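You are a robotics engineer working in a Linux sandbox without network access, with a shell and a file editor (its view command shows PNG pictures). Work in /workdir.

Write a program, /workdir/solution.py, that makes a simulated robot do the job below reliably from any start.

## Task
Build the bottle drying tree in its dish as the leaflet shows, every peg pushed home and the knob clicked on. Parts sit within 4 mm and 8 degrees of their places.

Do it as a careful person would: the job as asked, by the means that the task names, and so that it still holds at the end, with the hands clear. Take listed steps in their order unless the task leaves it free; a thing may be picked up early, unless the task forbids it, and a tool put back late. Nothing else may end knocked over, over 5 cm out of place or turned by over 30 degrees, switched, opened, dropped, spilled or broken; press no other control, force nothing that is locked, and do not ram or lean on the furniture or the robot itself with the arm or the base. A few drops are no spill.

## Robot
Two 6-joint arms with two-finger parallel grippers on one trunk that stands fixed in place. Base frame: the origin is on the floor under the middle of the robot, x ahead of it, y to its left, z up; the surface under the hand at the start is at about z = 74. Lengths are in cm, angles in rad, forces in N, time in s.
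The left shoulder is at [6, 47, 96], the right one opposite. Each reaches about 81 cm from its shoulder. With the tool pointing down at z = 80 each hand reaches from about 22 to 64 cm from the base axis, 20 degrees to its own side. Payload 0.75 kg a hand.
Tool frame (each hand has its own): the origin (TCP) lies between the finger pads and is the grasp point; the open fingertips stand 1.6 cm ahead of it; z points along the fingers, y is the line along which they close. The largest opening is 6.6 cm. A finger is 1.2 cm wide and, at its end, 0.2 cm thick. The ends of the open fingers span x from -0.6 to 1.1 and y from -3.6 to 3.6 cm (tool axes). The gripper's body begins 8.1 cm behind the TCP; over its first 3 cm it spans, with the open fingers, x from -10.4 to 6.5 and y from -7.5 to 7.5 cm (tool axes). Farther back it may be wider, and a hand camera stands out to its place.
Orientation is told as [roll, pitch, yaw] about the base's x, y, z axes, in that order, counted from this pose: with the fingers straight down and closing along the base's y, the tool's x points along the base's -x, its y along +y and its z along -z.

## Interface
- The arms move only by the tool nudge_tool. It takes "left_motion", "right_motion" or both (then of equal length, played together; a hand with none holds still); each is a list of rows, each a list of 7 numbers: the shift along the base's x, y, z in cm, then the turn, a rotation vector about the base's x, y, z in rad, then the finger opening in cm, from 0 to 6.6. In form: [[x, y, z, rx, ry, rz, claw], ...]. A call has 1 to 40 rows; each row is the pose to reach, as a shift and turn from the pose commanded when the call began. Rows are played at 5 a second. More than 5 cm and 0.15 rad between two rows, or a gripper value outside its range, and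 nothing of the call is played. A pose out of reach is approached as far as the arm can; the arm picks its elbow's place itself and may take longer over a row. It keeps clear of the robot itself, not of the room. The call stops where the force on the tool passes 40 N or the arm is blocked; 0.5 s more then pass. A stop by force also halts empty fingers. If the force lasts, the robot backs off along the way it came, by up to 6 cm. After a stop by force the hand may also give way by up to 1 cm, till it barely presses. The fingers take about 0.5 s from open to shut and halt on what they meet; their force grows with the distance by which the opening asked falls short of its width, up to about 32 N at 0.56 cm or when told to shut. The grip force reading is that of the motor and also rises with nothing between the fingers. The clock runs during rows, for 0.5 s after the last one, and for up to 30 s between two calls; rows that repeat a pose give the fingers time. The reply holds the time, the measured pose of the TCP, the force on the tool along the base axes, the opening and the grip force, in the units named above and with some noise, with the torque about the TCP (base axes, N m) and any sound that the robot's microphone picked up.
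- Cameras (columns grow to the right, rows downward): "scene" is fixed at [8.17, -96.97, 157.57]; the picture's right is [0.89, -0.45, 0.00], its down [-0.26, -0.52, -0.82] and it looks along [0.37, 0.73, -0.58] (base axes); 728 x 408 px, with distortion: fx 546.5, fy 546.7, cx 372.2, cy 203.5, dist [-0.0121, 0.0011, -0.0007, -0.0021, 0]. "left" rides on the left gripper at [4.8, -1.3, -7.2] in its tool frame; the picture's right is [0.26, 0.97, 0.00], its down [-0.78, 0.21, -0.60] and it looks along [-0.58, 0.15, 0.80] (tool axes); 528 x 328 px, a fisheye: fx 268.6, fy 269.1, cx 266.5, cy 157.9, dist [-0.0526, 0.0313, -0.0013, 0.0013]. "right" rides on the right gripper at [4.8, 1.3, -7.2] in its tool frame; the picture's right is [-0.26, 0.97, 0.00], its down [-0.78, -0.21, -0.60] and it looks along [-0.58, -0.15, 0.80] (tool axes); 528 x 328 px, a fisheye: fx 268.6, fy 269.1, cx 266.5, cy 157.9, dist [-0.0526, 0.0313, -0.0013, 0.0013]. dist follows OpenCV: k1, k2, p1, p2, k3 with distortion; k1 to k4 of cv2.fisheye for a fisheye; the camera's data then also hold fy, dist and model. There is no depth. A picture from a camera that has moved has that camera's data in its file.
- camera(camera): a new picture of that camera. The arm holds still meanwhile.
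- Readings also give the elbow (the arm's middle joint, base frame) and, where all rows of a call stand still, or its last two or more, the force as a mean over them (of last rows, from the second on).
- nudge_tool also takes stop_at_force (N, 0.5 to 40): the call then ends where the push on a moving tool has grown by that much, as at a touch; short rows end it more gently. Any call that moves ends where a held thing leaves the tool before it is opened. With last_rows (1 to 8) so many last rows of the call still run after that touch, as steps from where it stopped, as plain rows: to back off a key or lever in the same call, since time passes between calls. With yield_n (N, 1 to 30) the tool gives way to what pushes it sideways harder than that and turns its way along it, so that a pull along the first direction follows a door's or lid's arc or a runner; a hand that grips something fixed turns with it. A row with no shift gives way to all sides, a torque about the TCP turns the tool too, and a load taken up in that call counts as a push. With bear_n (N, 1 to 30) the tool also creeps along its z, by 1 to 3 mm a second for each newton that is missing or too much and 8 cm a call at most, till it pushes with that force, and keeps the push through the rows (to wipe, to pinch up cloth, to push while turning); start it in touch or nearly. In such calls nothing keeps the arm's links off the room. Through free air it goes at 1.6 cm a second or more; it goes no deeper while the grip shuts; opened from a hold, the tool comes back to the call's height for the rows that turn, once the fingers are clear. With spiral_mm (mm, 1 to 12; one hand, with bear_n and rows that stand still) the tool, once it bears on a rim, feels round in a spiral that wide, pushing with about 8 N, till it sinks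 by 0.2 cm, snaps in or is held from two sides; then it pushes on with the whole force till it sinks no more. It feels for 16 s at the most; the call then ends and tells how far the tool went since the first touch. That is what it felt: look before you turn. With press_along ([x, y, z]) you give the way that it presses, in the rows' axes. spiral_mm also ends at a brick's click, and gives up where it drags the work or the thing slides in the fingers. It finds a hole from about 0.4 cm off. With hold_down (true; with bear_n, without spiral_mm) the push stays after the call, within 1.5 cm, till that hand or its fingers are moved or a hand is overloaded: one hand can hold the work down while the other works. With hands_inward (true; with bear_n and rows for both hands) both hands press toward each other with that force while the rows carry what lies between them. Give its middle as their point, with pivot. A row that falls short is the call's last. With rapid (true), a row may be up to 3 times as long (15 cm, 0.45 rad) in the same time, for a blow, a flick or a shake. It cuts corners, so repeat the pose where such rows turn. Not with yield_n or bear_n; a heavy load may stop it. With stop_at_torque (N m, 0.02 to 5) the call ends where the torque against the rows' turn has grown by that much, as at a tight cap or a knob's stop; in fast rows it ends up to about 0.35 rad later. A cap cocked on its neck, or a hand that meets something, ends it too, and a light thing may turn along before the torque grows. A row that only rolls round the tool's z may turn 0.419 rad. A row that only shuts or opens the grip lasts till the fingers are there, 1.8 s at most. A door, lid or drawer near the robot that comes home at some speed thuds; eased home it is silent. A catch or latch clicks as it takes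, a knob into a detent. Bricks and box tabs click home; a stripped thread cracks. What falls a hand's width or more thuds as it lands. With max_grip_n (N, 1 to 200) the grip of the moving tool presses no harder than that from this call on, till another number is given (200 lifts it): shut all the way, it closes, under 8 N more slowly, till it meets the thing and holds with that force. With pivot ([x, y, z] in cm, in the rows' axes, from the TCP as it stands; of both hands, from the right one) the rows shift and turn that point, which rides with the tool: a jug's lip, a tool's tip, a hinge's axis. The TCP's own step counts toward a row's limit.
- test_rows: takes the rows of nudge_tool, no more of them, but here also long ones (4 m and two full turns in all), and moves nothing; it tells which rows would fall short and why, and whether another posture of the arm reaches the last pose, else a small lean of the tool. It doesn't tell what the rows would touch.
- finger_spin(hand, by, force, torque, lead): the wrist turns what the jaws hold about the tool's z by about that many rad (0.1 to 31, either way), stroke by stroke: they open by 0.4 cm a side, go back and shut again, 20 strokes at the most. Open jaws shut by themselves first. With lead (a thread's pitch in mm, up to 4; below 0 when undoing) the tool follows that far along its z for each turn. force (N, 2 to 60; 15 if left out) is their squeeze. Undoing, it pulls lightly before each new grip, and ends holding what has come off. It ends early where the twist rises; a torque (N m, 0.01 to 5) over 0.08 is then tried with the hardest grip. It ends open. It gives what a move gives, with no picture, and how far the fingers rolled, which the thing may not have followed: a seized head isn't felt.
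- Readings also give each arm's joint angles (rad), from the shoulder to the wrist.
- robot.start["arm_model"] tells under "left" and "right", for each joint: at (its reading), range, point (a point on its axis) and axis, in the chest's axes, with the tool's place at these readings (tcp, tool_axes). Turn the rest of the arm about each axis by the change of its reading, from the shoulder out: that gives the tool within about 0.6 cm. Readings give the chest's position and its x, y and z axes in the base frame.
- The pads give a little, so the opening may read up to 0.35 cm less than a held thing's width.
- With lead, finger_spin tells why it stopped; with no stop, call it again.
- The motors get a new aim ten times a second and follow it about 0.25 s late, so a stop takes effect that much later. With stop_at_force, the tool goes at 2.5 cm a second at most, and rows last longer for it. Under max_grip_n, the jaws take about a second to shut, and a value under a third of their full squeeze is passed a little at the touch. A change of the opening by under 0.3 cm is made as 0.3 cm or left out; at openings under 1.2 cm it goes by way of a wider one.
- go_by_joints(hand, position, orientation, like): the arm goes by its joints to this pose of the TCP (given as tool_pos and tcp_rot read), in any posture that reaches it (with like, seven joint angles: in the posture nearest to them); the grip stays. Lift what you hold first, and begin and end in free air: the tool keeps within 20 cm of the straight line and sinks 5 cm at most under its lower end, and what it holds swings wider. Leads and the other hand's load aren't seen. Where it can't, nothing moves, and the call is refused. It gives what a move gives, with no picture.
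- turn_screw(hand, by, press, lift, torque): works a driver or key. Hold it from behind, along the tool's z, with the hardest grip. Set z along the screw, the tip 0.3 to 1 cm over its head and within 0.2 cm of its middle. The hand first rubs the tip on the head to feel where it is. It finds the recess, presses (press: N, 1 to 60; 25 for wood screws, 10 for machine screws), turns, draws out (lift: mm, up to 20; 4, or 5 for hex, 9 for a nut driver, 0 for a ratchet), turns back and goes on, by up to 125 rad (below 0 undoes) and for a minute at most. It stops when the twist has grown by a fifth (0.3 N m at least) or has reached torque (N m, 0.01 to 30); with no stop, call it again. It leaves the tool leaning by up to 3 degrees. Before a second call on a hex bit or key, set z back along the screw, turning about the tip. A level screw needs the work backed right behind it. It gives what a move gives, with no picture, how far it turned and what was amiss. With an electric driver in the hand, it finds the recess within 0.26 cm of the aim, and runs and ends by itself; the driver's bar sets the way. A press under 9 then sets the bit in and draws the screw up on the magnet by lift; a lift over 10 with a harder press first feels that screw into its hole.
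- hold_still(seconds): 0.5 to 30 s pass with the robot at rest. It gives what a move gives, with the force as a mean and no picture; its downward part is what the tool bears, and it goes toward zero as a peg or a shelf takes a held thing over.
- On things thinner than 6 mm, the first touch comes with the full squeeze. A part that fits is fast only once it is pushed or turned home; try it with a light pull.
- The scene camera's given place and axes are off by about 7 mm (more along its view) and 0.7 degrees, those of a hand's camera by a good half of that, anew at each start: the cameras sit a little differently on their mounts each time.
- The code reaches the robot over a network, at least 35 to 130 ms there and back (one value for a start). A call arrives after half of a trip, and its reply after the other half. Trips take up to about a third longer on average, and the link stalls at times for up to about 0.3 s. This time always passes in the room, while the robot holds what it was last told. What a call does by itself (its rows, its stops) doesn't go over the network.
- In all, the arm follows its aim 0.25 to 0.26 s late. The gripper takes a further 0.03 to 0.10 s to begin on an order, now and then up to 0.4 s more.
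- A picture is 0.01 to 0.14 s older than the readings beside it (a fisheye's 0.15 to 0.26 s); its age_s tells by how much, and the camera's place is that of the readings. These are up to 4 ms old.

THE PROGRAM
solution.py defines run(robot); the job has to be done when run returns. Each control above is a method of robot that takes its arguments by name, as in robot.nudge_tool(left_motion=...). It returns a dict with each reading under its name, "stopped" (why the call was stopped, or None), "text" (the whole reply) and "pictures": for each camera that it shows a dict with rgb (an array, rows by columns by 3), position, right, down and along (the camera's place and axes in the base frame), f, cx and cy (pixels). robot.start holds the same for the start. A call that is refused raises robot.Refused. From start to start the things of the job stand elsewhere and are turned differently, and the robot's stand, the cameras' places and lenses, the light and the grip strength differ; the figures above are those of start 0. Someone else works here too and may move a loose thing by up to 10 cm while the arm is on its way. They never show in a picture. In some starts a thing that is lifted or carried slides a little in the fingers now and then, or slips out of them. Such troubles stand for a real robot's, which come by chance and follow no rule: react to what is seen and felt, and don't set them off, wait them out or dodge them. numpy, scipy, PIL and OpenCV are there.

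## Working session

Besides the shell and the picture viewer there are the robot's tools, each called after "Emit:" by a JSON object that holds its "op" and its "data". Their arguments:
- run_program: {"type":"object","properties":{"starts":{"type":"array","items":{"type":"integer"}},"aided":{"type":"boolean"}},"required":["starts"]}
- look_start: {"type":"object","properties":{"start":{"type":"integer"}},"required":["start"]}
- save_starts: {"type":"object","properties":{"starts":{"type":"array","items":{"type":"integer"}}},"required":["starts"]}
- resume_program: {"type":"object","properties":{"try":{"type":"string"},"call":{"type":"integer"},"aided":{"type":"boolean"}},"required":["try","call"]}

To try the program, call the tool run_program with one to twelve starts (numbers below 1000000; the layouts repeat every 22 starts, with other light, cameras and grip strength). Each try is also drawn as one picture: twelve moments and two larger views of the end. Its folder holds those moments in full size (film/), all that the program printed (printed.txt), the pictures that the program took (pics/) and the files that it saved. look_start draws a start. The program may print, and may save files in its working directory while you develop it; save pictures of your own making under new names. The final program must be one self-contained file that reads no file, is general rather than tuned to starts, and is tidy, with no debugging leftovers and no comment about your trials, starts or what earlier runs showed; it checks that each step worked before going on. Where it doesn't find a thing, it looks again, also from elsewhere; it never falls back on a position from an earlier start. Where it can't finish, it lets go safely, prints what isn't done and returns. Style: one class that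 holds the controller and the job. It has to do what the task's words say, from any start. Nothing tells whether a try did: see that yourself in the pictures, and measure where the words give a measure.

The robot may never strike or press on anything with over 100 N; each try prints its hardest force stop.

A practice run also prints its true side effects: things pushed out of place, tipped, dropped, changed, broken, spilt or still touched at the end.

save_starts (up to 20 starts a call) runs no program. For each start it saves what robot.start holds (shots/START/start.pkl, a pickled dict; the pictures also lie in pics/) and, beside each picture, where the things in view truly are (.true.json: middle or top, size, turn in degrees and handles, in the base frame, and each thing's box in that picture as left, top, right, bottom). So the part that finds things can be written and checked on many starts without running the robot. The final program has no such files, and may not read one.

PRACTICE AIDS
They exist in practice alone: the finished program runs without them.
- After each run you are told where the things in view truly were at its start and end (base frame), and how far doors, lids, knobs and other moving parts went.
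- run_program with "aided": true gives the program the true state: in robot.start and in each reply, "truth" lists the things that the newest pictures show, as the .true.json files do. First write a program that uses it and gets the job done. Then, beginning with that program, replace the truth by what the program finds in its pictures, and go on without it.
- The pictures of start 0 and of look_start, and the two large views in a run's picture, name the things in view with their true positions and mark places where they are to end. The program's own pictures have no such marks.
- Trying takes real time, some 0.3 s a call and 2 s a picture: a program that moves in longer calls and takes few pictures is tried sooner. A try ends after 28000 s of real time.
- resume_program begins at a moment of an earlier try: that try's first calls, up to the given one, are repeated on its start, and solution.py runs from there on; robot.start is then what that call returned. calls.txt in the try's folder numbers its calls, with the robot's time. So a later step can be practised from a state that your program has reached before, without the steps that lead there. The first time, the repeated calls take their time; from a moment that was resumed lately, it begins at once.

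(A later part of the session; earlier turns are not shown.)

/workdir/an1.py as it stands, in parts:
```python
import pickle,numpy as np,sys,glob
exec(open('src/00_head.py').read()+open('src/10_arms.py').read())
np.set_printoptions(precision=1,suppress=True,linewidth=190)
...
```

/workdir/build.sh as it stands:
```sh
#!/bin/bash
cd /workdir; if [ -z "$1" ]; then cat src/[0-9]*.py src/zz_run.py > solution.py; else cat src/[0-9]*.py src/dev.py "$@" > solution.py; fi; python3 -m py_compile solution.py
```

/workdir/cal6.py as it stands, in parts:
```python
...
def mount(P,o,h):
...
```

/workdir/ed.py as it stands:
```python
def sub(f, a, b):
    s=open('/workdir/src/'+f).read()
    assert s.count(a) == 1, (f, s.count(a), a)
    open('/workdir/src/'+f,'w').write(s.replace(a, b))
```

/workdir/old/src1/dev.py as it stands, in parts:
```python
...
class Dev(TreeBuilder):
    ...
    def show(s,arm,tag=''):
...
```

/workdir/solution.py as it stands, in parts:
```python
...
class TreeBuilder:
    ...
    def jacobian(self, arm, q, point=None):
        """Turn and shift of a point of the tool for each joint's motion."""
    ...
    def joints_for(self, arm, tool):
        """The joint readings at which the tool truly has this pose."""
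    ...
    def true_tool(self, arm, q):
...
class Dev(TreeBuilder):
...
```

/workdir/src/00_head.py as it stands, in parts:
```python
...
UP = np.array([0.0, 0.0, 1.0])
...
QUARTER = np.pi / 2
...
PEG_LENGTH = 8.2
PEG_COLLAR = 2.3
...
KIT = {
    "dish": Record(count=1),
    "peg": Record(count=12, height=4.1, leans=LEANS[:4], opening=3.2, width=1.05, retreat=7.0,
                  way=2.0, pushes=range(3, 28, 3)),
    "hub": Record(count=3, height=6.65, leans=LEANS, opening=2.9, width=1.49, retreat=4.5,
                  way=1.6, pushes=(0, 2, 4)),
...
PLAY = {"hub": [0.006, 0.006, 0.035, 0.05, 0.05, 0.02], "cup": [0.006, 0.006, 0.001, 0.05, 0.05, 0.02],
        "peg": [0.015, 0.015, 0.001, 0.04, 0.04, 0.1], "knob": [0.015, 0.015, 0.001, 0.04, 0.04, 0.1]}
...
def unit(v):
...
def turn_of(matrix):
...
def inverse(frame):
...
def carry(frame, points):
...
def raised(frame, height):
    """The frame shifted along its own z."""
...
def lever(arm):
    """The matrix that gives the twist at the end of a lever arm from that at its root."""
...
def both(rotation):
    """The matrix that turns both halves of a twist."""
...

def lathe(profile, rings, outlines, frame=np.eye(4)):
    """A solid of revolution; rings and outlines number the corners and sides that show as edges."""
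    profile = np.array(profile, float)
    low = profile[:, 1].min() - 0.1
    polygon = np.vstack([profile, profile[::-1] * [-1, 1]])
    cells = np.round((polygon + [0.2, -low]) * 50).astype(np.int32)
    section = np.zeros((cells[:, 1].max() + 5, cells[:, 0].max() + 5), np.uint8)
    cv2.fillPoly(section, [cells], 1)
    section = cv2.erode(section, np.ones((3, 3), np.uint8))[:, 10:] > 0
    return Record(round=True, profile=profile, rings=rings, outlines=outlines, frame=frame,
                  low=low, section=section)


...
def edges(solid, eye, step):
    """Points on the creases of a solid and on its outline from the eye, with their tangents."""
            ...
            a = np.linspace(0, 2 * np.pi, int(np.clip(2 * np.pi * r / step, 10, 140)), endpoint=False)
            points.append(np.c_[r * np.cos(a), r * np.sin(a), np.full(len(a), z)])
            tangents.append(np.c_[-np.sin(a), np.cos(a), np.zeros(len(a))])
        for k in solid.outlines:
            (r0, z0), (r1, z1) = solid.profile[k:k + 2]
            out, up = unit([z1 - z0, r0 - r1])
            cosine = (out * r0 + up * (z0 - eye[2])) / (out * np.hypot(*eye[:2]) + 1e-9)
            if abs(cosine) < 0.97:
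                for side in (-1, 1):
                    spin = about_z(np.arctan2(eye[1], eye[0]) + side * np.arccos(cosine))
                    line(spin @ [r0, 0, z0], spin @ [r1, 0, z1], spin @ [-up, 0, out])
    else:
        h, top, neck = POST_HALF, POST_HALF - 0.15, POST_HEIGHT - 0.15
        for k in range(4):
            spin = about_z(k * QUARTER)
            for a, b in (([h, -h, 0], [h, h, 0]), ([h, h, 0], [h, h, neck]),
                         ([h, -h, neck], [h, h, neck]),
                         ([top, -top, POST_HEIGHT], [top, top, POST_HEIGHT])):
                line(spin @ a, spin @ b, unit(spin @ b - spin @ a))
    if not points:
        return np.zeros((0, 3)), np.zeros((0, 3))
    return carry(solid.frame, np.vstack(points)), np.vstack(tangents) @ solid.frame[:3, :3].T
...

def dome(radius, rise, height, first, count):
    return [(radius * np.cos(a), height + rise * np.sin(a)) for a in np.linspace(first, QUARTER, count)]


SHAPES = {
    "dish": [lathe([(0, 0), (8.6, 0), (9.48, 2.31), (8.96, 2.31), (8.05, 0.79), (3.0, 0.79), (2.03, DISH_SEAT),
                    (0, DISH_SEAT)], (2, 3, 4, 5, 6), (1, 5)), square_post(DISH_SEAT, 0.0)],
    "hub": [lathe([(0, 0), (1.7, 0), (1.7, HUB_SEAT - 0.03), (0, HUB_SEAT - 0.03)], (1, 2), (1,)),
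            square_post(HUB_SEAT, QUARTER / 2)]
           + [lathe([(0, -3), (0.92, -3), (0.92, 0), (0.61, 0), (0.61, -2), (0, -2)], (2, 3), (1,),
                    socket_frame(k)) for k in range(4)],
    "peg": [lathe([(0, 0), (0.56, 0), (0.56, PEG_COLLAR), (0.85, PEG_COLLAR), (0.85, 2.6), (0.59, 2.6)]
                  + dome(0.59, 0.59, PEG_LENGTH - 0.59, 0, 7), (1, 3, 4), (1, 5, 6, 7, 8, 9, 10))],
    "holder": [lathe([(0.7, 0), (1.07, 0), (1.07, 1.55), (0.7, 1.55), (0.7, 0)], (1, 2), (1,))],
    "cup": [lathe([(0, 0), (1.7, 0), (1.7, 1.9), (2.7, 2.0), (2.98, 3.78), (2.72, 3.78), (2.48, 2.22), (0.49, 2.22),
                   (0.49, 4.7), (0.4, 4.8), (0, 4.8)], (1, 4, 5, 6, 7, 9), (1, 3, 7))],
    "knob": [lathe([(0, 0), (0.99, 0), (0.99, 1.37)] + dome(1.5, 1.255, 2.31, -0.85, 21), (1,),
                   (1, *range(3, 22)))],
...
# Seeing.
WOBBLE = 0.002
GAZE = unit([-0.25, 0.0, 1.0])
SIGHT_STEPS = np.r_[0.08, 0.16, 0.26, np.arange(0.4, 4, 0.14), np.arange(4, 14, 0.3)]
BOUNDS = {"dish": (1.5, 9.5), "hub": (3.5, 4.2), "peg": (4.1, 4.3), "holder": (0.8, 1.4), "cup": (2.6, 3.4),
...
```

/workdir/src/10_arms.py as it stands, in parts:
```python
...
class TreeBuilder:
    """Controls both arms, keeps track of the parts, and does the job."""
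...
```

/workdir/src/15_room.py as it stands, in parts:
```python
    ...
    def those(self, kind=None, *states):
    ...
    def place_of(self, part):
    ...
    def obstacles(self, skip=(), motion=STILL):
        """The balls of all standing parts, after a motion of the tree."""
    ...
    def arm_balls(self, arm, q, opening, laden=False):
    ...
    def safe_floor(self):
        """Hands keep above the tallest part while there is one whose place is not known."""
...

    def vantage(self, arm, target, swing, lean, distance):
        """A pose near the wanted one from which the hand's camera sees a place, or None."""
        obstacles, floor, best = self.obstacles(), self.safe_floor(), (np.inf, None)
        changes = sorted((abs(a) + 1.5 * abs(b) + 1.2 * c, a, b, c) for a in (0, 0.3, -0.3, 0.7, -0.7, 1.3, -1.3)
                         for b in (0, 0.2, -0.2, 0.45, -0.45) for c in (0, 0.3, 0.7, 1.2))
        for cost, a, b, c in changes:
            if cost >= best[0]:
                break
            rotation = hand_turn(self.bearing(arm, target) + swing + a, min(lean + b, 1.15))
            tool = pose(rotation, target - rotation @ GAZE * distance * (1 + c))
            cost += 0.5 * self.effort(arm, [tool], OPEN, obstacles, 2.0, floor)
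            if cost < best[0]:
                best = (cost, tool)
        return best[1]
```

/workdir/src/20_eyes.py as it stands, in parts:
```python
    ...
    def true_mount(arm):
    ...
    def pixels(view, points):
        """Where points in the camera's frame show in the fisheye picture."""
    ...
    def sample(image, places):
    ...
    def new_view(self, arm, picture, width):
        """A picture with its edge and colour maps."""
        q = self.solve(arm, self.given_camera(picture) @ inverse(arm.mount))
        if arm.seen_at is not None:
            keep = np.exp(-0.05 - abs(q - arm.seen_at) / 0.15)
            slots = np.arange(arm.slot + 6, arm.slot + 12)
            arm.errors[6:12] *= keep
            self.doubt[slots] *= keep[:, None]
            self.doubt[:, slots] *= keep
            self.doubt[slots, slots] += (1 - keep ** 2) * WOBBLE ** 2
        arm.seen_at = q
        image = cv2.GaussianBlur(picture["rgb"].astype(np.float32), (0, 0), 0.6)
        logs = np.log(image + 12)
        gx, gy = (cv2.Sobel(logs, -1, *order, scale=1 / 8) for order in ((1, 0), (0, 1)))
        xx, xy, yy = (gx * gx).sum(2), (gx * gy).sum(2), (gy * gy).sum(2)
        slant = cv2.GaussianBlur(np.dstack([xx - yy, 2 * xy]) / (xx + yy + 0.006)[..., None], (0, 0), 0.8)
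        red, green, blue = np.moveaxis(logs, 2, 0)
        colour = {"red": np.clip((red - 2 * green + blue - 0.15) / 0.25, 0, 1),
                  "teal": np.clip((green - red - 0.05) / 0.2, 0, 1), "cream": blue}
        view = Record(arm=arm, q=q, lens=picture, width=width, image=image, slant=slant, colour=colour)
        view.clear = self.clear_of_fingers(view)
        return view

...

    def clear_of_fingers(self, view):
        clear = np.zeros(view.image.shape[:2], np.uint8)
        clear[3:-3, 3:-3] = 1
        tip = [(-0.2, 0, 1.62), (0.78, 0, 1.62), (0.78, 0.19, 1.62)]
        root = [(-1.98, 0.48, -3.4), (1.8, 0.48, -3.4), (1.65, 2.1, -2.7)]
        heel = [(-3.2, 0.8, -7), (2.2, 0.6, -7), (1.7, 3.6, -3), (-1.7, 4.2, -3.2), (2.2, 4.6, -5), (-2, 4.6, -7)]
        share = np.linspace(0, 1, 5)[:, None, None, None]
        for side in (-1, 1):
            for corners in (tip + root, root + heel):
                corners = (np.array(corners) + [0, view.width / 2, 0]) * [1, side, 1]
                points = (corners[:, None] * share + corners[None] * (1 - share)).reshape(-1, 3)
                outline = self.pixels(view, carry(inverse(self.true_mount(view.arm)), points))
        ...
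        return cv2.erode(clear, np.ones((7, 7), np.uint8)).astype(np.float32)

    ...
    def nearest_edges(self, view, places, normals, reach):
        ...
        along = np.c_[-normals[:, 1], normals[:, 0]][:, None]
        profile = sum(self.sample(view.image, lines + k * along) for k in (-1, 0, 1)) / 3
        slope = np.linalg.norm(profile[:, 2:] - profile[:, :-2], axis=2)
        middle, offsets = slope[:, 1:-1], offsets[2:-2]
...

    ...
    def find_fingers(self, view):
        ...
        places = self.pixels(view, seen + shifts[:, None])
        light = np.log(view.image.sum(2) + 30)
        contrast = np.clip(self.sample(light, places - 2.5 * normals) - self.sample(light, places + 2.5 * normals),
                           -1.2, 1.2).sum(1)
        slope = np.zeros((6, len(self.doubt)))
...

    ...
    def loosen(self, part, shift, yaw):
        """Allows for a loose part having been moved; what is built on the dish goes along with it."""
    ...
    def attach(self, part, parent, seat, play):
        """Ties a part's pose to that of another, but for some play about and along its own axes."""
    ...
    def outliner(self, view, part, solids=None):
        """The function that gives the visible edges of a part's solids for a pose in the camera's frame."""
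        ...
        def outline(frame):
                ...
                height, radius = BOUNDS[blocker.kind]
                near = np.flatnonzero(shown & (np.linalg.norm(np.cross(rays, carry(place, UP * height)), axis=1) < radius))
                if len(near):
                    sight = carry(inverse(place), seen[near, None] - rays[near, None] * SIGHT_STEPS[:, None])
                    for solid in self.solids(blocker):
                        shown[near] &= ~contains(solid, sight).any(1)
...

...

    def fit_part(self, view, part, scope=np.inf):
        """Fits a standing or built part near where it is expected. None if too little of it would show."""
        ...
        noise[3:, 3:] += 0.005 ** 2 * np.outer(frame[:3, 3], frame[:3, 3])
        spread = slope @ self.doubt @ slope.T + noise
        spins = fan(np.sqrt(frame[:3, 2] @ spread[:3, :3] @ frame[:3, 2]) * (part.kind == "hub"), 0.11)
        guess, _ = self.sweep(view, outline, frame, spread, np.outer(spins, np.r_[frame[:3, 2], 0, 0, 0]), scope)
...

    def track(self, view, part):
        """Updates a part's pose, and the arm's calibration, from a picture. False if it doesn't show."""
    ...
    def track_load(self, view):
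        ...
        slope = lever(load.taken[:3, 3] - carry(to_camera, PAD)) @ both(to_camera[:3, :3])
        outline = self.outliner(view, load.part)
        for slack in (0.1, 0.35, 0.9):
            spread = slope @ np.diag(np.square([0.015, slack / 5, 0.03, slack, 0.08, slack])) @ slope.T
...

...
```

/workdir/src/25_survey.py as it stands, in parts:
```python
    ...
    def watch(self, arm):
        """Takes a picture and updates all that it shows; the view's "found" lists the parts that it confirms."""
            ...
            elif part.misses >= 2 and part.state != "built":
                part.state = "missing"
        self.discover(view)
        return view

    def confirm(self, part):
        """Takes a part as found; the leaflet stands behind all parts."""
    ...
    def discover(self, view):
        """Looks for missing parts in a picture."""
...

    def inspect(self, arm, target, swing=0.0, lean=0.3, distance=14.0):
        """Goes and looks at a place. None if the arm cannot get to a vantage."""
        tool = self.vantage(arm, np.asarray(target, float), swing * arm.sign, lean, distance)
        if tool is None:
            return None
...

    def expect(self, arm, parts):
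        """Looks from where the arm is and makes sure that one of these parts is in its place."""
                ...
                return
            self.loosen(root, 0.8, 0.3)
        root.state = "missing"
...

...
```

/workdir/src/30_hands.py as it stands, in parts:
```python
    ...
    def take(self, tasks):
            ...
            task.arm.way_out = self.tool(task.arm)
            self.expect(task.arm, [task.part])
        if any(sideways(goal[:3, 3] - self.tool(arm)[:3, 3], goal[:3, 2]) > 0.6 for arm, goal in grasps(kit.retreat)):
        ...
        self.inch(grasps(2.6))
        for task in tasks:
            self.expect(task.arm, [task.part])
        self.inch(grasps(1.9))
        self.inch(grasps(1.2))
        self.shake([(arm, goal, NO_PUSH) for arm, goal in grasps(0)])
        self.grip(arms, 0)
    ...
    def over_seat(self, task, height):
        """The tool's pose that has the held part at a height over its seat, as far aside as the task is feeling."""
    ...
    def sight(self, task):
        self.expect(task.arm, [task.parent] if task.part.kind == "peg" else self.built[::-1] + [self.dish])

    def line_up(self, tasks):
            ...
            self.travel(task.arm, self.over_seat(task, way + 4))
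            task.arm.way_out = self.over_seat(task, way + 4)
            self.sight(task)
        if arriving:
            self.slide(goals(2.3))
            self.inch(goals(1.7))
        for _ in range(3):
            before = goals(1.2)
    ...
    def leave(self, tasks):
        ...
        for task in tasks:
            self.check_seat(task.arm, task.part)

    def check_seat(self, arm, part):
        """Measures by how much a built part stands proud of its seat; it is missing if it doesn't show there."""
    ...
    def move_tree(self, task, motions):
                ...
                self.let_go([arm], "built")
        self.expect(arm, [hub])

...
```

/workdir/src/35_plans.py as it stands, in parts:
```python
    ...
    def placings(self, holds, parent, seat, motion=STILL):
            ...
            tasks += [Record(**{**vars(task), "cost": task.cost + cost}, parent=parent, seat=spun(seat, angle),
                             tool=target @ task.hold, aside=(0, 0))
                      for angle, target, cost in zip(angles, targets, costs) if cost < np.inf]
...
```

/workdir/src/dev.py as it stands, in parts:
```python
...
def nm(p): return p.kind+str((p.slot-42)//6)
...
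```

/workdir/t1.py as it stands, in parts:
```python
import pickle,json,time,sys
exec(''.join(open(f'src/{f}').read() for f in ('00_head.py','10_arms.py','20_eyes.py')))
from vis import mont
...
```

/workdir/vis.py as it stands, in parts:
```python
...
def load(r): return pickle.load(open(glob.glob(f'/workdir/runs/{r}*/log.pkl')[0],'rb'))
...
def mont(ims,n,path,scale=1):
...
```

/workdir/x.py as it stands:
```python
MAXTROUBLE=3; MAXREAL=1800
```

View /workdir/v/a.png

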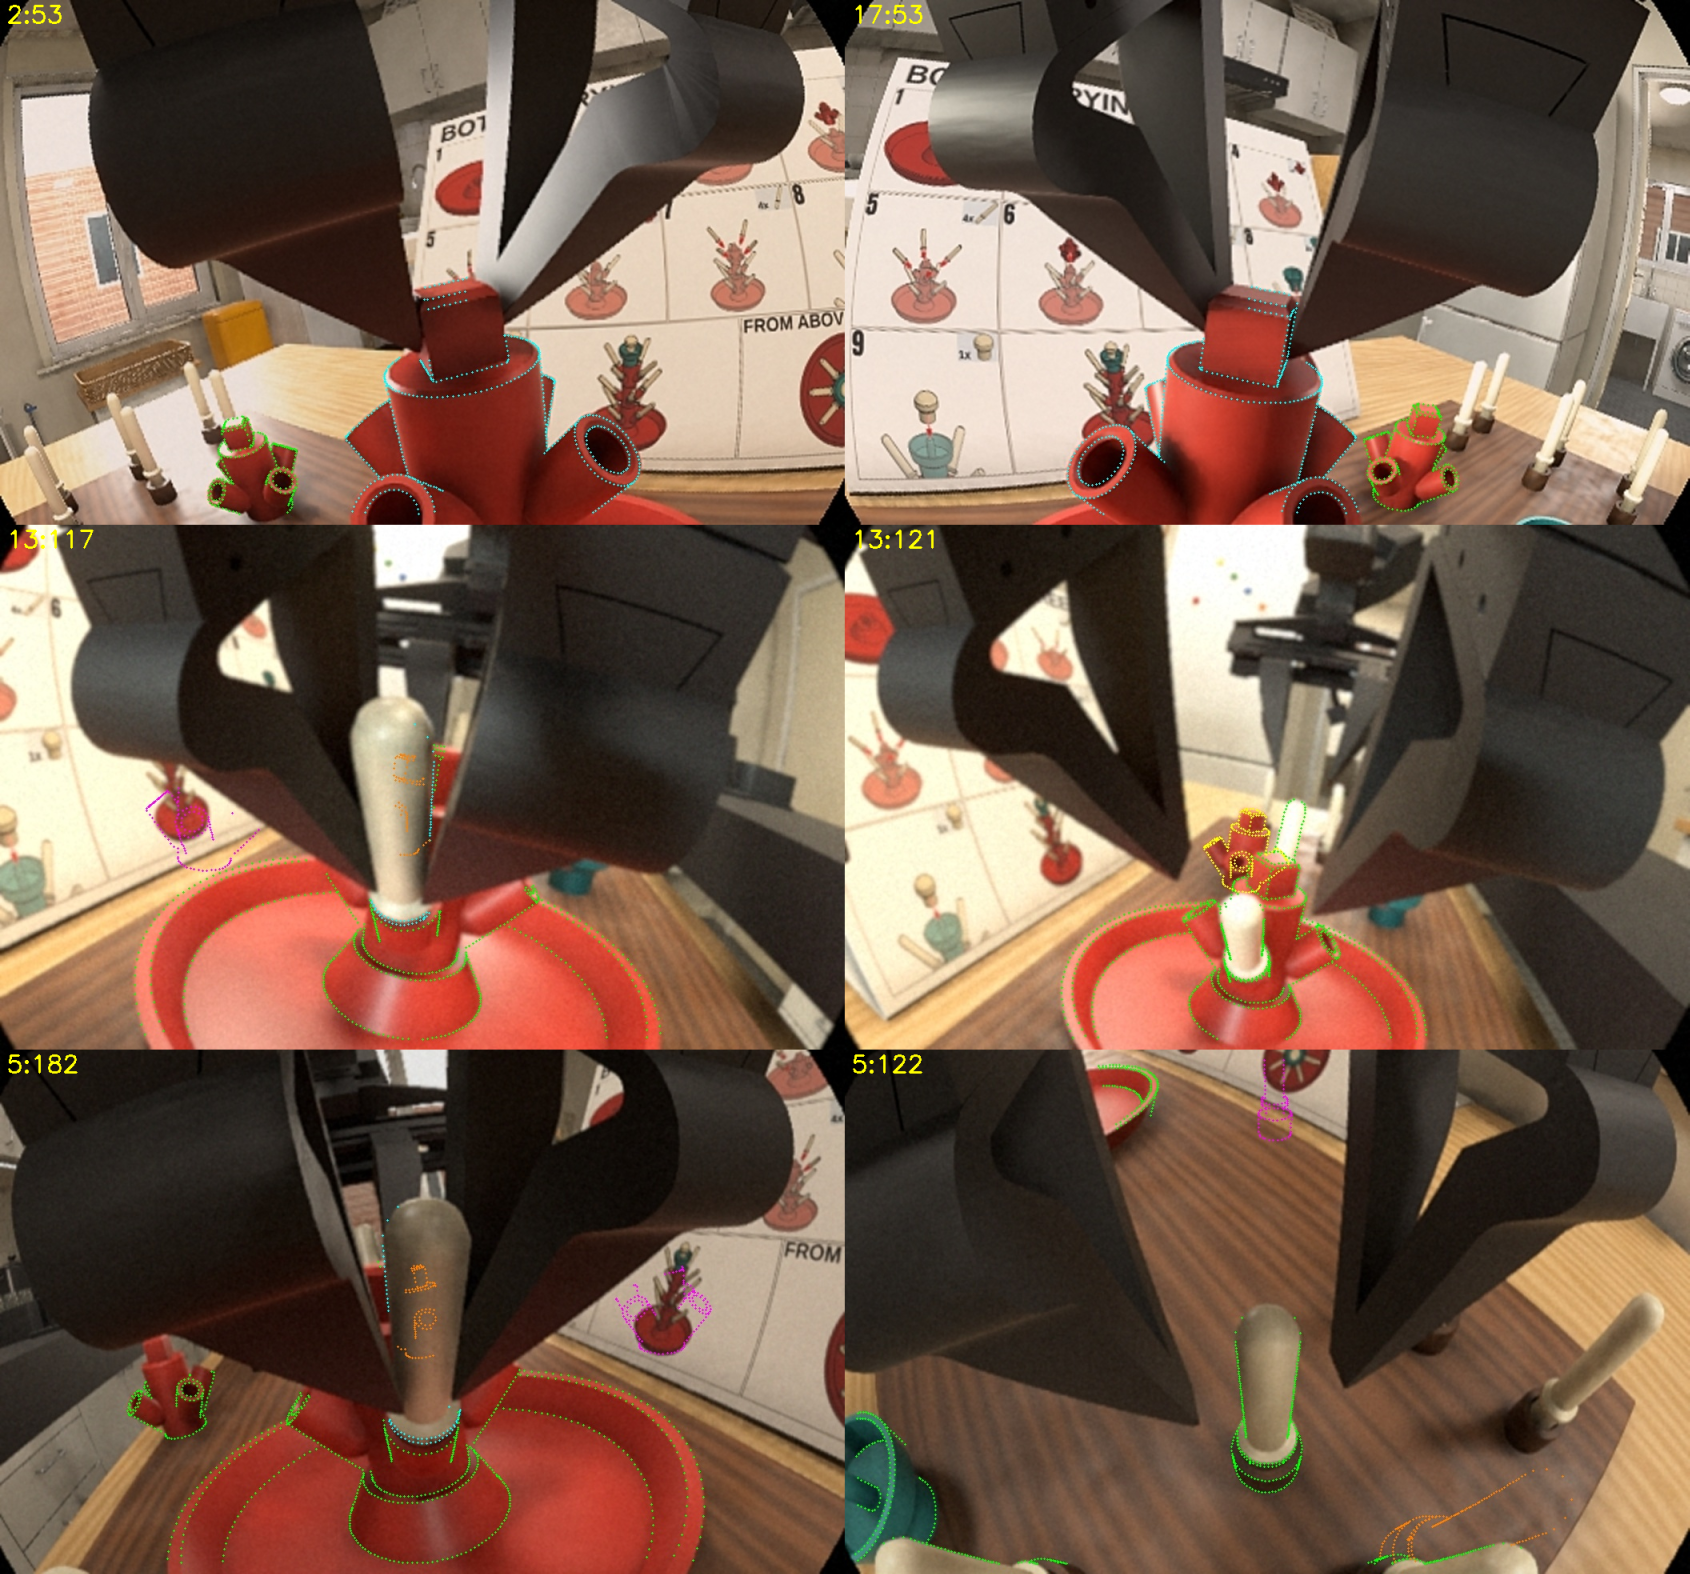

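```bash
cd /workdir; cat >> ed.py <<'E'
def cut(file,a,b,new):
    s=open('/workdir/src/'+file).read(); i=s.index(a); j=s.index(b,i) if b else len(s); open('/workdir/src/'+file,'w').write(s[:i]+new+s[j:])
E
python3 - <<'E'
from ed import sub,cut
sub('00_head.py','''def lathe(profile, rings, outlines, frame=np.eye(4)):
    """A solid of revolution; rings and outlines number the corners and sides that show as edges."""
    profile = np.array(profile, float)
''','''def lathe(profile, rings, outlines, frame=np.eye(4), dome=None):
    """A solid of revolution; rings and outlines number the corners and sides that show as edges.

    A dome on its top is given by its radius, its rise, its middle's height and the latitude at which it begins.
    """
    if dome:
        radius, rise, height, first = dome
        profile = profile + [(radius * np.cos(a), height + rise * np.sin(a)) for a in np.linspace(first, QUARTER, 20)]
    profile = np.array(profile, float)
''')
sub('00_head.py',"outlines=outlines, frame=frame,\n                  low=low, section=section)","outlines=outlines, frame=frame, dome=dome,\n                  low=low, section=section)")
sub('00_head.py','''    else:
        h, top, neck =''','''        if solid.dome:
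            radius, rise, height, first = solid.dome
            scale = np.array([radius, radius, rise])
            sight = (eye - height * UP) / scale
            a = np.linspace(0, 2 * np.pi, int(2 * np.pi * radius / step), endpoint=False)
            spokes = np.c_[np.cos(a), np.sin(a)] @ np.linalg.svd(sight[None])[2][1:]
            rim = sight / (sight @ sight) + spokes * np.sqrt(max(1 - 1 / (sight @ sight), 0))
            points.append((rim * scale + height * UP)[rim[:, 2] > np.sin(first)])
            tangents.append(np.cross(unit(sight), spokes)[rim[:, 2] > np.sin(first)] * scale / radius)
    else:
        h, top, neck =''')
cut('00_head.py','def dome(','SHAPES = ','')
cut('00_head.py','    "peg": [lathe(','    "holder": [lathe','''    "peg": [lathe([(0, 0), (0.56, 0), (0.56, PEG_COLLAR), (0.85, PEG_COLLAR), (0.85, 2.6), (0.59, 2.6)],
                  (1, 3, 4), (1, 5), dome=(0.59, 0.59, PEG_LENGTH - 0.59, 0))],
''')
cut('00_head.py','    "knob": [lathe(','}\n\nBALLS','''    "knob": [lathe([(0, 0), (0.99, 0), (0.99, 1.37)], (1,), (1,), dome=(1.5, 1.255, 2.31, -0.85))],
''')
sub('20_eyes.py','''    def clear_of_fingers(self, view):
''','''    def clear_of_fingers(self, view, sides=(-1, 1)):
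''')
sub('20_eyes.py','''        for side in (-1, 1):
            for corners in''','''        for side in sides:
            for corners in''')
sub('20_eyes.py','''                near = np.flatnonzero(shown & (np.linalg.norm(np.cross(rays, carry(place, UP * height)), axis=1) < radius))
                if len(near):
                    sight = carry(inverse(place), seen[near, None] - rays[near, None] * SIGHT_STEPS[:, None])
''','''                middle = carry(place, UP * height)
                near = np.flatnonzero(shown & (np.linalg.norm(np.cross(rays, middle), axis=1) < radius))
                if len(near):
                    lengths = np.minimum(ranges[near], np.linalg.norm(middle) + radius) - SIGHT_STEPS
                    sight = carry(inverse(place), rays[near, None] * lengths[..., None])
''')
sub('00_head.py',"np.arange(0.4, 4, 0.14), np.arange(4, 14, 0.3)]","np.arange(0.4, 4, 0.14), np.arange(4, 19, 0.3)]")
sub('20_eyes.py','''        outline = self.outliner(view, load.part)
        for slack''','''        if load.part.kind == "peg":
            view = Record(**{**vars(view), "clear": self.clear_of_fingers(view, [np.sign(view.arm.mount[1, 3])])})
        outline = self.outliner(view, load.part)
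        for slack''')
cut('20_eyes.py','    def fit_part(','        spread = slope @ self.doubt @ slope.T + noise\n        spins','''    def sway(self, arm, q, point):
        """The matrix that tells how a point fixed to an arm's camera turns and shifts with the arm's errors."""
        tool = self.true_tool(arm, q)
        joints, eye = self.jacobian(arm, q + arm.errors[:6], point), (tool @ self.true_mount(arm))[:3, 3]
        slope = np.zeros((6, len(self.doubt)))
        slope[:, arm.slot:arm.slot + 21] = np.hstack([joints, joints, lever(point - eye) @ both(tool[:3, :3]),
                                                      np.eye(6)[:, 3:]])
        return slope

    def fit_part(self, view, part, scope=np.inf):
        """Fits a part that stands, or that the other hand holds, near where it is expected.

        None if too little of it would show.
        """
        camera, place, other = self.camera(view), self.place_of(part), self.other(view.arm)
        frame, outline = inverse(camera) @ place, self.outliner(view, part)
        if len(outline(frame)[0]) < 30:
            return None
        noise = np.diag(np.repeat([0.004, 0.001 * np.linalg.norm(frame[:3, 3])], 3) ** 2)
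        noise[3:, 3:] += 0.005 ** 2 * np.outer(frame[:3, 3], frame[:3, 3])
        slope = -self.sway(view.arm, view.q, place[:3, 3])
        if part.state == "held":
            slope += self.sway(other, self.joints(other), place[:3, 3])
            noise += np.diag(np.repeat([0.03, 0.05], 3) ** 2)
        else:
            slope[:, part.slot:part.slot + 6] = np.eye(6)
        slope = both(camera[:3, :3].T) @ slope
''')
sub('20_eyes.py','''* (part.kind == "hub"), 0.11)''','''* (part.kind == "hub"), 0.11)''')
sub('25_survey.py','''                part.state = "missing"
        self.discover(view)''','''                part.state = "missing"
        other = self.other(arm)
        if other.load and other.load.part.kind != "peg" and other.way_out is not None:
            self.track(view, other.load.part)
        self.discover(view)''')
sub('25_survey.py','''    def inspect(self, arm, target, swing=0.0, lean=0.3, distance=14.0):
        """Goes and looks at a place. None if the arm cannot get to a vantage."""
        tool = self.vantage(arm, np.asarray(target, float), swing * arm.sign, lean, distance)
''','''    def inspect(self, arm, target, swing=0.0, lean=0.3, distance=14.0, avoid=()):
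        """Goes and looks at a place, keeping clear of some more balls. None if the arm cannot get to a vantage."""
        tool = self.vantage(arm, np.asarray(target, float), swing * arm.sign, lean, distance, avoid)
''')
sub('15_room.py',"swing, lean, distance):","swing, lean, distance, avoid):")
sub('15_room.py',"obstacles, floor, best = self.obstacles(), self.safe_floor(), (np.inf, None)","obstacles, floor, best = np.vstack([self.obstacles(), *avoid]), self.safe_floor(), (np.inf, None)")
cut('25_survey.py','    def expect(','            self.loosen(root','''    def expect(self, arms, parts):
        """Looks from where the arms are and makes sure that one of these parts is in its place."""
        root = self.dish if parts[0] in self.built else parts[0]
        for _ in range(2):
            if [part for arm in arms for part in self.watch(arm).found if part in parts]:
                return
''')
s=open('src/30_hands.py').read()
s=s.replace("self.expect(task.arm, [task.part])","self.expect([task.arm], [task.part])").replace("self.expect(arm, [hub])","self.expect([arm], [hub])")
s=s.replace('''        self.expect(task.arm, [task.parent] if task.part.kind == "peg" else self.built[::-1] + [self.dish])
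''','''        self.expect(task.eyes, [task.parent] if task.part.kind == "peg" else self.built[::-1] + [self.dish])

    def post_lookout(self, task):
        """Has the other hand watch a task's seat from the side, if it can get there."""
        arm, kit, seated = task.arm, KIT[task.part.kind], self.over_seat(task, 0)
        busy = [self.arm_balls(arm, self.joints_for(arm, tool), kit.opening, True) + [0, 0, 0, 1.5]
                for tool in (seated, raised(seated, -kit.retreat), self.over_seat(task, kit.way + 4))]
        if self.inspect(self.other(arm), carry(task.parent.frame @ task.seat, 2 * UP), 0.0, 0.7, 12, busy):
            task.eyes = [arm, self.other(arm)]
''')
s=s.replace('''            task.arm.way_out = self.over_seat(task, way + 4)
            self.sight(task)
''','''            task.arm.way_out = self.over_seat(task, way + 4)
            if len(tasks) == 1 and task.part.kind != "peg":
                self.watch(task.arm)
                self.post_lookout(task)
            self.sight(task)
''')
s=s.replace('''        for task in tasks:
            self.watch(task.arm)

    def assemble''','''        for task in tasks:
            for arm in task.eyes:
                self.watch(arm)

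    def assemble''')
s=s.replace('''            self.check_seat(task.arm, task.part)
''','''            self.check_seat(task.eyes[-1], task.part)
''')
s=s.replace('if len(tasks) == 1 and task.part.kind != "peg":','if task.part.kind != "peg":')
open('src/30_hands.py','w').write(s)
sub('35_plans.py',"tool=target @ task.hold, aside=(0, 0))","tool=target @ task.hold, aside=(0, 0), eyes=[task.arm])")
E
echo "" > x.py; ./build.sh x.py
cat > rp.py <<'E'
"""offline replay helper: st(run,n) -> Dev state without robot; pic(run,n) -> camera reply"""
import pickle,sys,numpy as np,os,cv2,time
import solution as S
sys.modules['__main__'].__dict__.update({k:v for k,v in S.__dict__.items() if not k.startswith('__')})
class R0: 
    n=0; truth=None
    class Refused(Exception): pass
def st(run,n):
    s=S.Dev.__new__(S.Dev); s.robot=R0(); s.robot.n,d=pickle.load(open(f'/workdir/runs/{run}/st/{n}.pkl','rb')); s.__dict__.update(d)
    s.out=open('/dev/null','w'); s.det=sys.stdout; s.t0=time.time(); os.makedirs('/workdir/ov',exist_ok=True); return s
_L={}
def pic(run,n):
    if run not in _L: _L[run]={m:o for m,c,k,o in pickle.load(open(f'/workdir/runs/{run}/log.pkl','rb'))}
    return _L[run][n]
def use(s,run,n):
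    o=pic(run,n); s.robot.n=n; s.robot.truth=o.get('truth'); s.robot.camera=lambda camera:o
    if 'left_tool_pos' in o: s.reading=o
    return s.arms[list(o['pictures'])[0]]
E
python3 - <<'E'
from rp import *
print(pic('022_start13',121).keys())
for run,c,ns in (('022_start13',122,(121,122)),('022_start13',152,(151,152)),('022_start5',163,(162,163)),('022_start5',216,(215,216))):
  for n in ns:
    s=st(run,c); a=use(s,run,n); p=[p for p in s.built if p.kind=='peg'][0 if a.name=='left' else 1]
    s.attach(p,p.parent,p.seat,np.add(S.PLAY['peg'],[.02,.02,0,0,0,.4])); s.det=open('/dev/null','w'); v=s.watch(a)
    r=S.inverse(p.parent.frame@p.seat)@p.frame; print(run,n,p in v.found,r[:3,3],S.turn_of(r[:3,:3])*57)
E
```

```text
dict_keys(['stopped', 'text', 'taken', 'truth', 'pictures'])
022_start13 121 True [-0.02 -0.06  0.59] [ 3.13 -0.16 -0.  ]
022_start13 122 True [-0.   -0.02  0.33] [ 1.03 -0.4  -0.  ]
022_start13 151 True [-0.04 -0.    0.62] [ 0.14 -1.78 -0.  ]
022_start13 152 True [-0.01 -0.01  0.38] [-0.18 -2.39 -0.  ]
022_start5 162 True [-0.02 -0.02  0.42] [ 2.1 -1.7 -0. ]
022_start5 163 True [ 0.01 -0.01  0.36] [ 1.45  0.27 -0.  ]
022_start5 215 True [-0.04  0.01  0.37] [ 0.31 -2.83 -0.  ]
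022_start5 216 True [-0.01 -0.01  0.35] [-0.11 -1.12 -0.  ]
```

```bash
cd /workdir; python3 - <<'E'
from rp import *
import vis
ims=[]
for run,c,ns in (('022_start13',152,(151,152)),('022_start5',216,(215,216))):
  for n in ns:
    s=st(run,c); a=use(s,run,n); P=[p for p in s.built if p.kind=='peg']
    for p in P: s.attach(p,p.parent,p.seat,np.add(S.PLAY['peg'],[.02,.02,0,0,0,.4]))
    s.det=open('/dev/null','w'); v=s.watch(a)
    for p in P: r=S.inverse(p.parent.frame@p.seat)@p.frame; print(run,n,S.nm(p),p in v.found,r[:3,3],S.turn_of(r[:3,:3])*57)
    p=P[0 if a.name=='left' else 1]; K=8
    rgb=pic(run,n)['pictures'][a.name]['rgb']; big=cv2.resize(rgb,None,fx=K,fy=K,interpolation=cv2.INTER_CUBIC)
    for q in P+[p.parent]:
      for fr,col in ((q.frame,(0,255,0)),(q.parent.frame@q.seat,(0,0,255)))[:2 if q.kind=='peg' else 1]:
        f=S.inverse(s.camera(v))@fr; pts=s.outliner(v,q)(f)[0]
        for u in s.pixels(v,S.carry(f,pts)): cv2.circle(big,(int(u[0]*K+K/2),int(u[1]*K+K/2)),2,col,-1)
    u=s.pixels(v,S.carry(S.inverse(s.camera(v))@p.frame,[0,0,6.]))*K; x,y=u.astype(int)
    ims.append(big[max(y-350,0):max(y-350,0)+900,x-230:x+230][::-1,::-1])
vis.mont(ims,4,'v/a.png',1)
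E
```

```text
022_start13 151 peg7 True [-0.04 -0.    0.62] [ 0.14 -1.78 -0.  ]
022_start13 151 peg1 True [-0.   -0.02  0.08] [-0.25 -0.23 -0.  ]
022_start13 152 peg7 True [ 0.    0.   -0.04] [-0.07  0.17 -0.  ]
022_start13 152 peg1 True [-0.01 -0.01  0.37] [-0.18 -2.39 -0.  ]
022_start5 215 peg1 True [-0.04  0.01  0.36] [ 0.31 -2.83 -0.  ]
022_start5 215 peg7 True [0.   0.01 0.02] [ 0.06  0.25 -0.  ]
022_start5 216 peg1 True [ 0.    0.01 -0.14] [ 0.2   0.25 -0.  ]
022_start5 216 peg7 True [-0.01 -0.01  0.35] [-0.11 -1.12 -0.  ]
```

View /workdir/v/a.png

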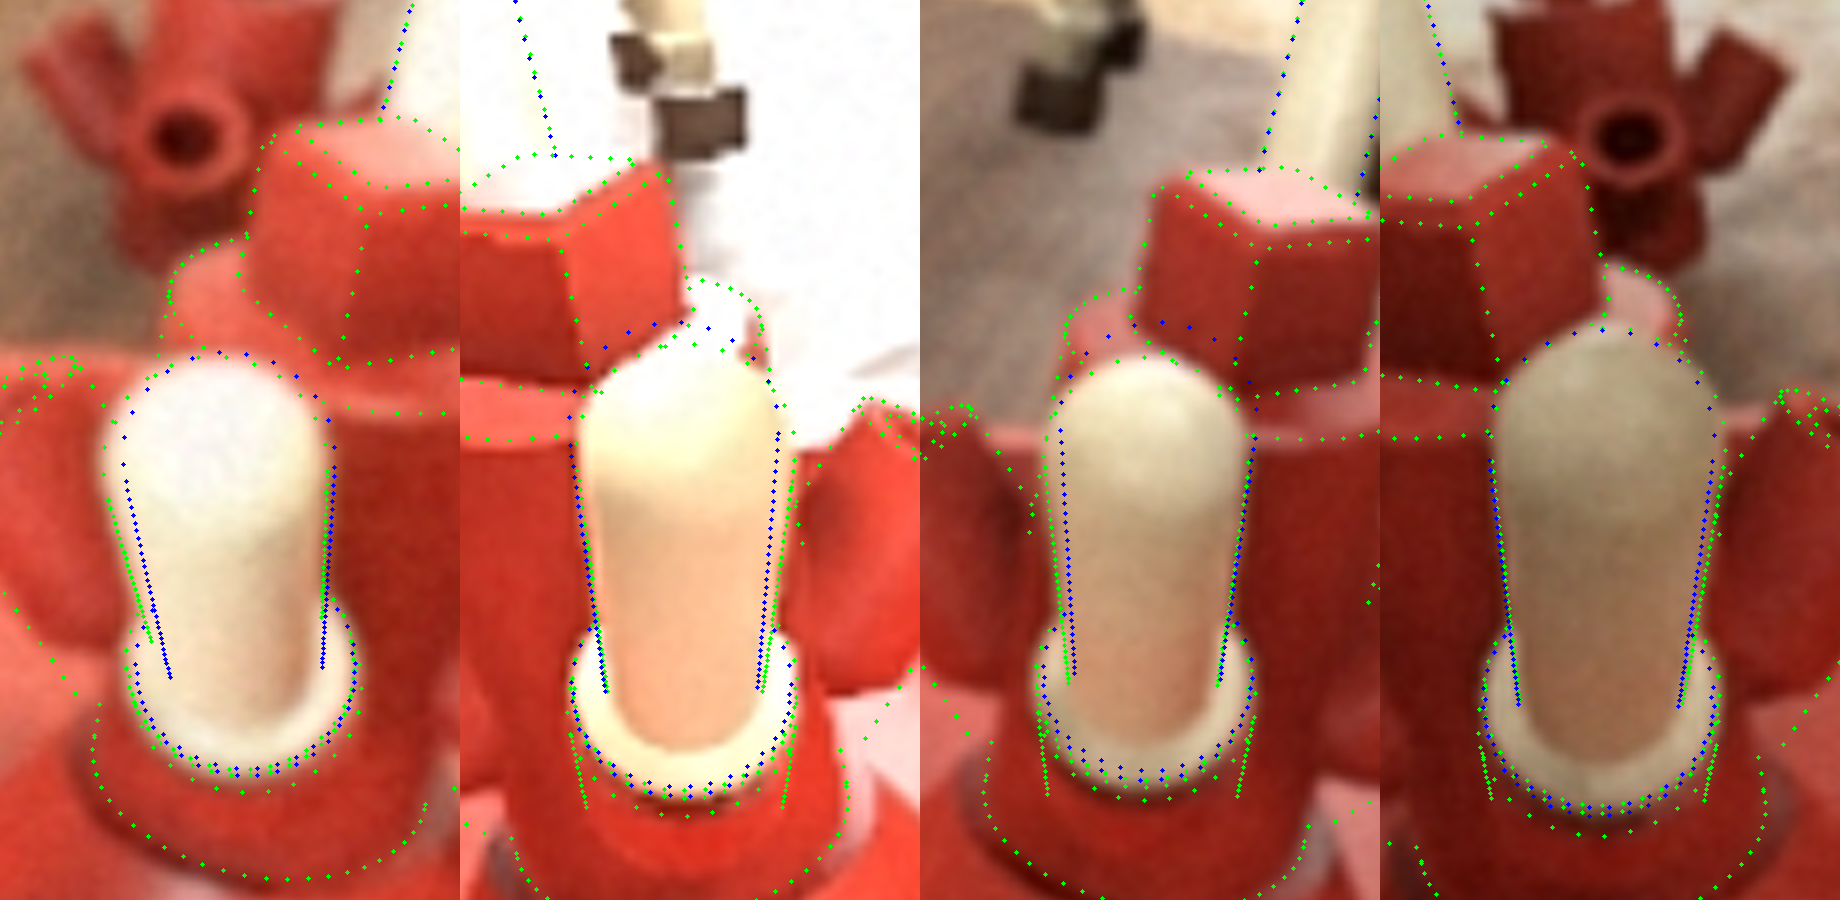

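```bash
cd /workdir; cat > t2.py <<'E'
from rp import *
def trial(name,gamma=1,r=.59,rc=.85):
    S.SHAPES['peg']=[S.lathe([(0,0),(.56,0),(.56,2.3),(rc,2.3),(rc,2.6),(r,2.6)],(1,3,4),(1,5),dome=(r,r,8.2-r,0))]
    out=[]
    for run,c,ns in (('022_start13',152,(151,152)),('022_start5',216,(215,216))):
      for n in ns:
        s=st(run,c); a=use(s,run,n); P=[p for p in s.built if p.kind=='peg']
        for p in P: s.attach(p,p.parent,p.seat,np.add(S.PLAY['peg'],[.02,.02,0,0,0,.4]))
        old=s.new_view
        def nv(*a):
            v=old(*a)
            if gamma!=1: v.image=cv2.GaussianBlur(((v.lens['rgb']/255.)**gamma*255*1.5).astype(np.float32),(0,0),.6)
            return v
        s.new_view=nv
        s.det=open('/dev/null','w'); v=s.watch(a)
        out.append([(S.inverse(p.parent.frame@p.seat)@p.frame)[2,3] for p in (P if a.name=='left' else P[::-1])])
    print(name,np.array(out).T.ravel())
trial('base'); trial('lin',2.2); trial('r.6/.875',1,.6,.875); trial('r.62/.9',1,.62,.9); trial('lin .6/.875',2.2,.6,.875);  trial('lin .6/.9',2.2,.6,.9)
E
python3 t2.py
```

```text
base [ 0.62  0.37  0.36  0.35  0.08 -0.04  0.02 -0.14]
lin [ 0.26  0.27  0.14  0.21  0.06 -0.1  -0.   -0.19]
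r.6/.875 [ 0.47  0.2   0.2   0.2   0.08 -0.03  0.04 -0.12]
r.62/.9 [ 0.18 -0.06 -0.07 -0.08  0.13 -0.01  0.07 -0.08]
lin .6/.875 [ 0.09  0.12 -0.02  0.1   0.05 -0.08  0.02 -0.17]
lin .6/.9 [ 0.11  0.18 -0.03  0.11  0.07 -0.08  0.02 -0.16]
```

```bash
cd /workdir; cat > t3.py <<'E'
from rp import *
import glob,collections
res=collections.defaultdict(list)
for run in ('022_start13','022_start5','022_start2','022_start17'):
    C=sorted(int(os.path.basename(f)[:-4]) for f in glob.glob(f'runs/{run}/st/*.pkl')); pic(run,next(m for m,c,k,o in pickle.load(open(f'runs/{run}/log.pkl','rb'))))
    import rp
    for n in sorted(rp._L[run]):
        if n>165 or n<C[1]: continue
        s=st(run,min(c for c in C if c>=n) if n<=C[-1] else C[-1]); a=use(s,run,n); s.det=open('/dev/null','w')
        for x in s.arms.values():
            if x.load: x.load.part.state='missing'; x.load=None
        p=pic(run,n)['pictures'][a.name]; v=S.TreeBuilder.new_view(s,a,p,3.0)
        for part in s.those(None,'loose','built'):
            if part.kind=='holder' or np.linalg.norm(part.frame[:3,3]-p['position'])>35: continue
            f=S.TreeBuilder.fit_part(s,v,part)
            if f and f.count>60: res[part.kind].append((run,n,part.slot,f.share,f.surprise))
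pickle.dump(dict(res),open(sys.argv[1],'wb'))
E
python3 t3.py v/A.pkl
python3 - <<'E'
from ed import sub,cut
sub('00_head.py','(0.85, PEG_COLLAR), (0.85, 2.6), (0.59, 2.6)],','(0.875, PEG_COLLAR), (0.875, 2.6), (0.6, 2.6)],')
sub('00_head.py','dome=(0.59, 0.59, PEG_LENGTH - 0.59, 0)','dome=(0.6, 0.6, PEG_LENGTH - 0.6, 0)')
sub('00_head.py','WOBBLE = 0.002\n','WOBBLE = 0.002\nGAMMA = 2.2\n')
sub('20_eyes.py','''        view = Record(arm=arm, q=q, lens=picture, width=width, image=image, slant=slant, colour=colour)
''','''        light = cv2.GaussianBlur((picture["rgb"].astype(np.float32) / 255) ** GAMMA, (0, 0), 0.6)
        view = Record(arm=arm, q=q, lens=picture, width=width, image=image, light=light, slant=slant, colour=colour)
''')
sub('20_eyes.py','''        profile = sum(self.sample(view.image, lines + k * along) for k in (-1, 0, 1)) / 3
''','''        profile = sum(self.sample(view.light, lines + k * along) for k in (-1, 0, 1)) / 3
        profile *= 255 / GAMMA * (profile.mean(1, keepdims=True) + 0.002) ** (1 / GAMMA - 1)
''')
sub('20_eyes.py','''        light = np.log(view.image.sum(2) + 30)
        contrast = np.clip(self.sample(light, places - 2.5 * normals) - self.sample(light, places + 2.5 * normals),
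''','''        grey = np.log(view.image.sum(2) + 30)
        contrast = np.clip(self.sample(grey, places - 2.5 * normals) - self.sample(grey, places + 2.5 * normals),
''')
E
./build.sh x.py; python3 t3.py v/B.pkl; python3 - <<'E'
import pickle,numpy as np
A=pickle.load(open('v/A.pkl','rb'));B=pickle.load(open('v/B.pkl','rb'))
for k in A:
    a={x[:3]:x[3:] for x in A[k]}; b={x[:3]:x[3:] for x in B[k]}
    K=[x for x in a if x in b and max(a[x][0],b[x][0])>.55]; X=np.array([a[x]+b[x] for x in K]); print(k,len(K),X.mean(0).round(3),(X[:,0]<.55).sum(),(X[:,2]<.55).sum())
E
```

```text
dish 66 [0.908 0.72  0.909 0.691] 0 0
hub 61 [0.783 1.225 0.763 1.254] 0 1
peg 65 [0.832 2.243 0.82  3.064] 1 2
cup 11 [0.86  4.171 0.881 5.194] 0 0
knob 1 [0.984 1.299 0.984 0.182] 0 0
```

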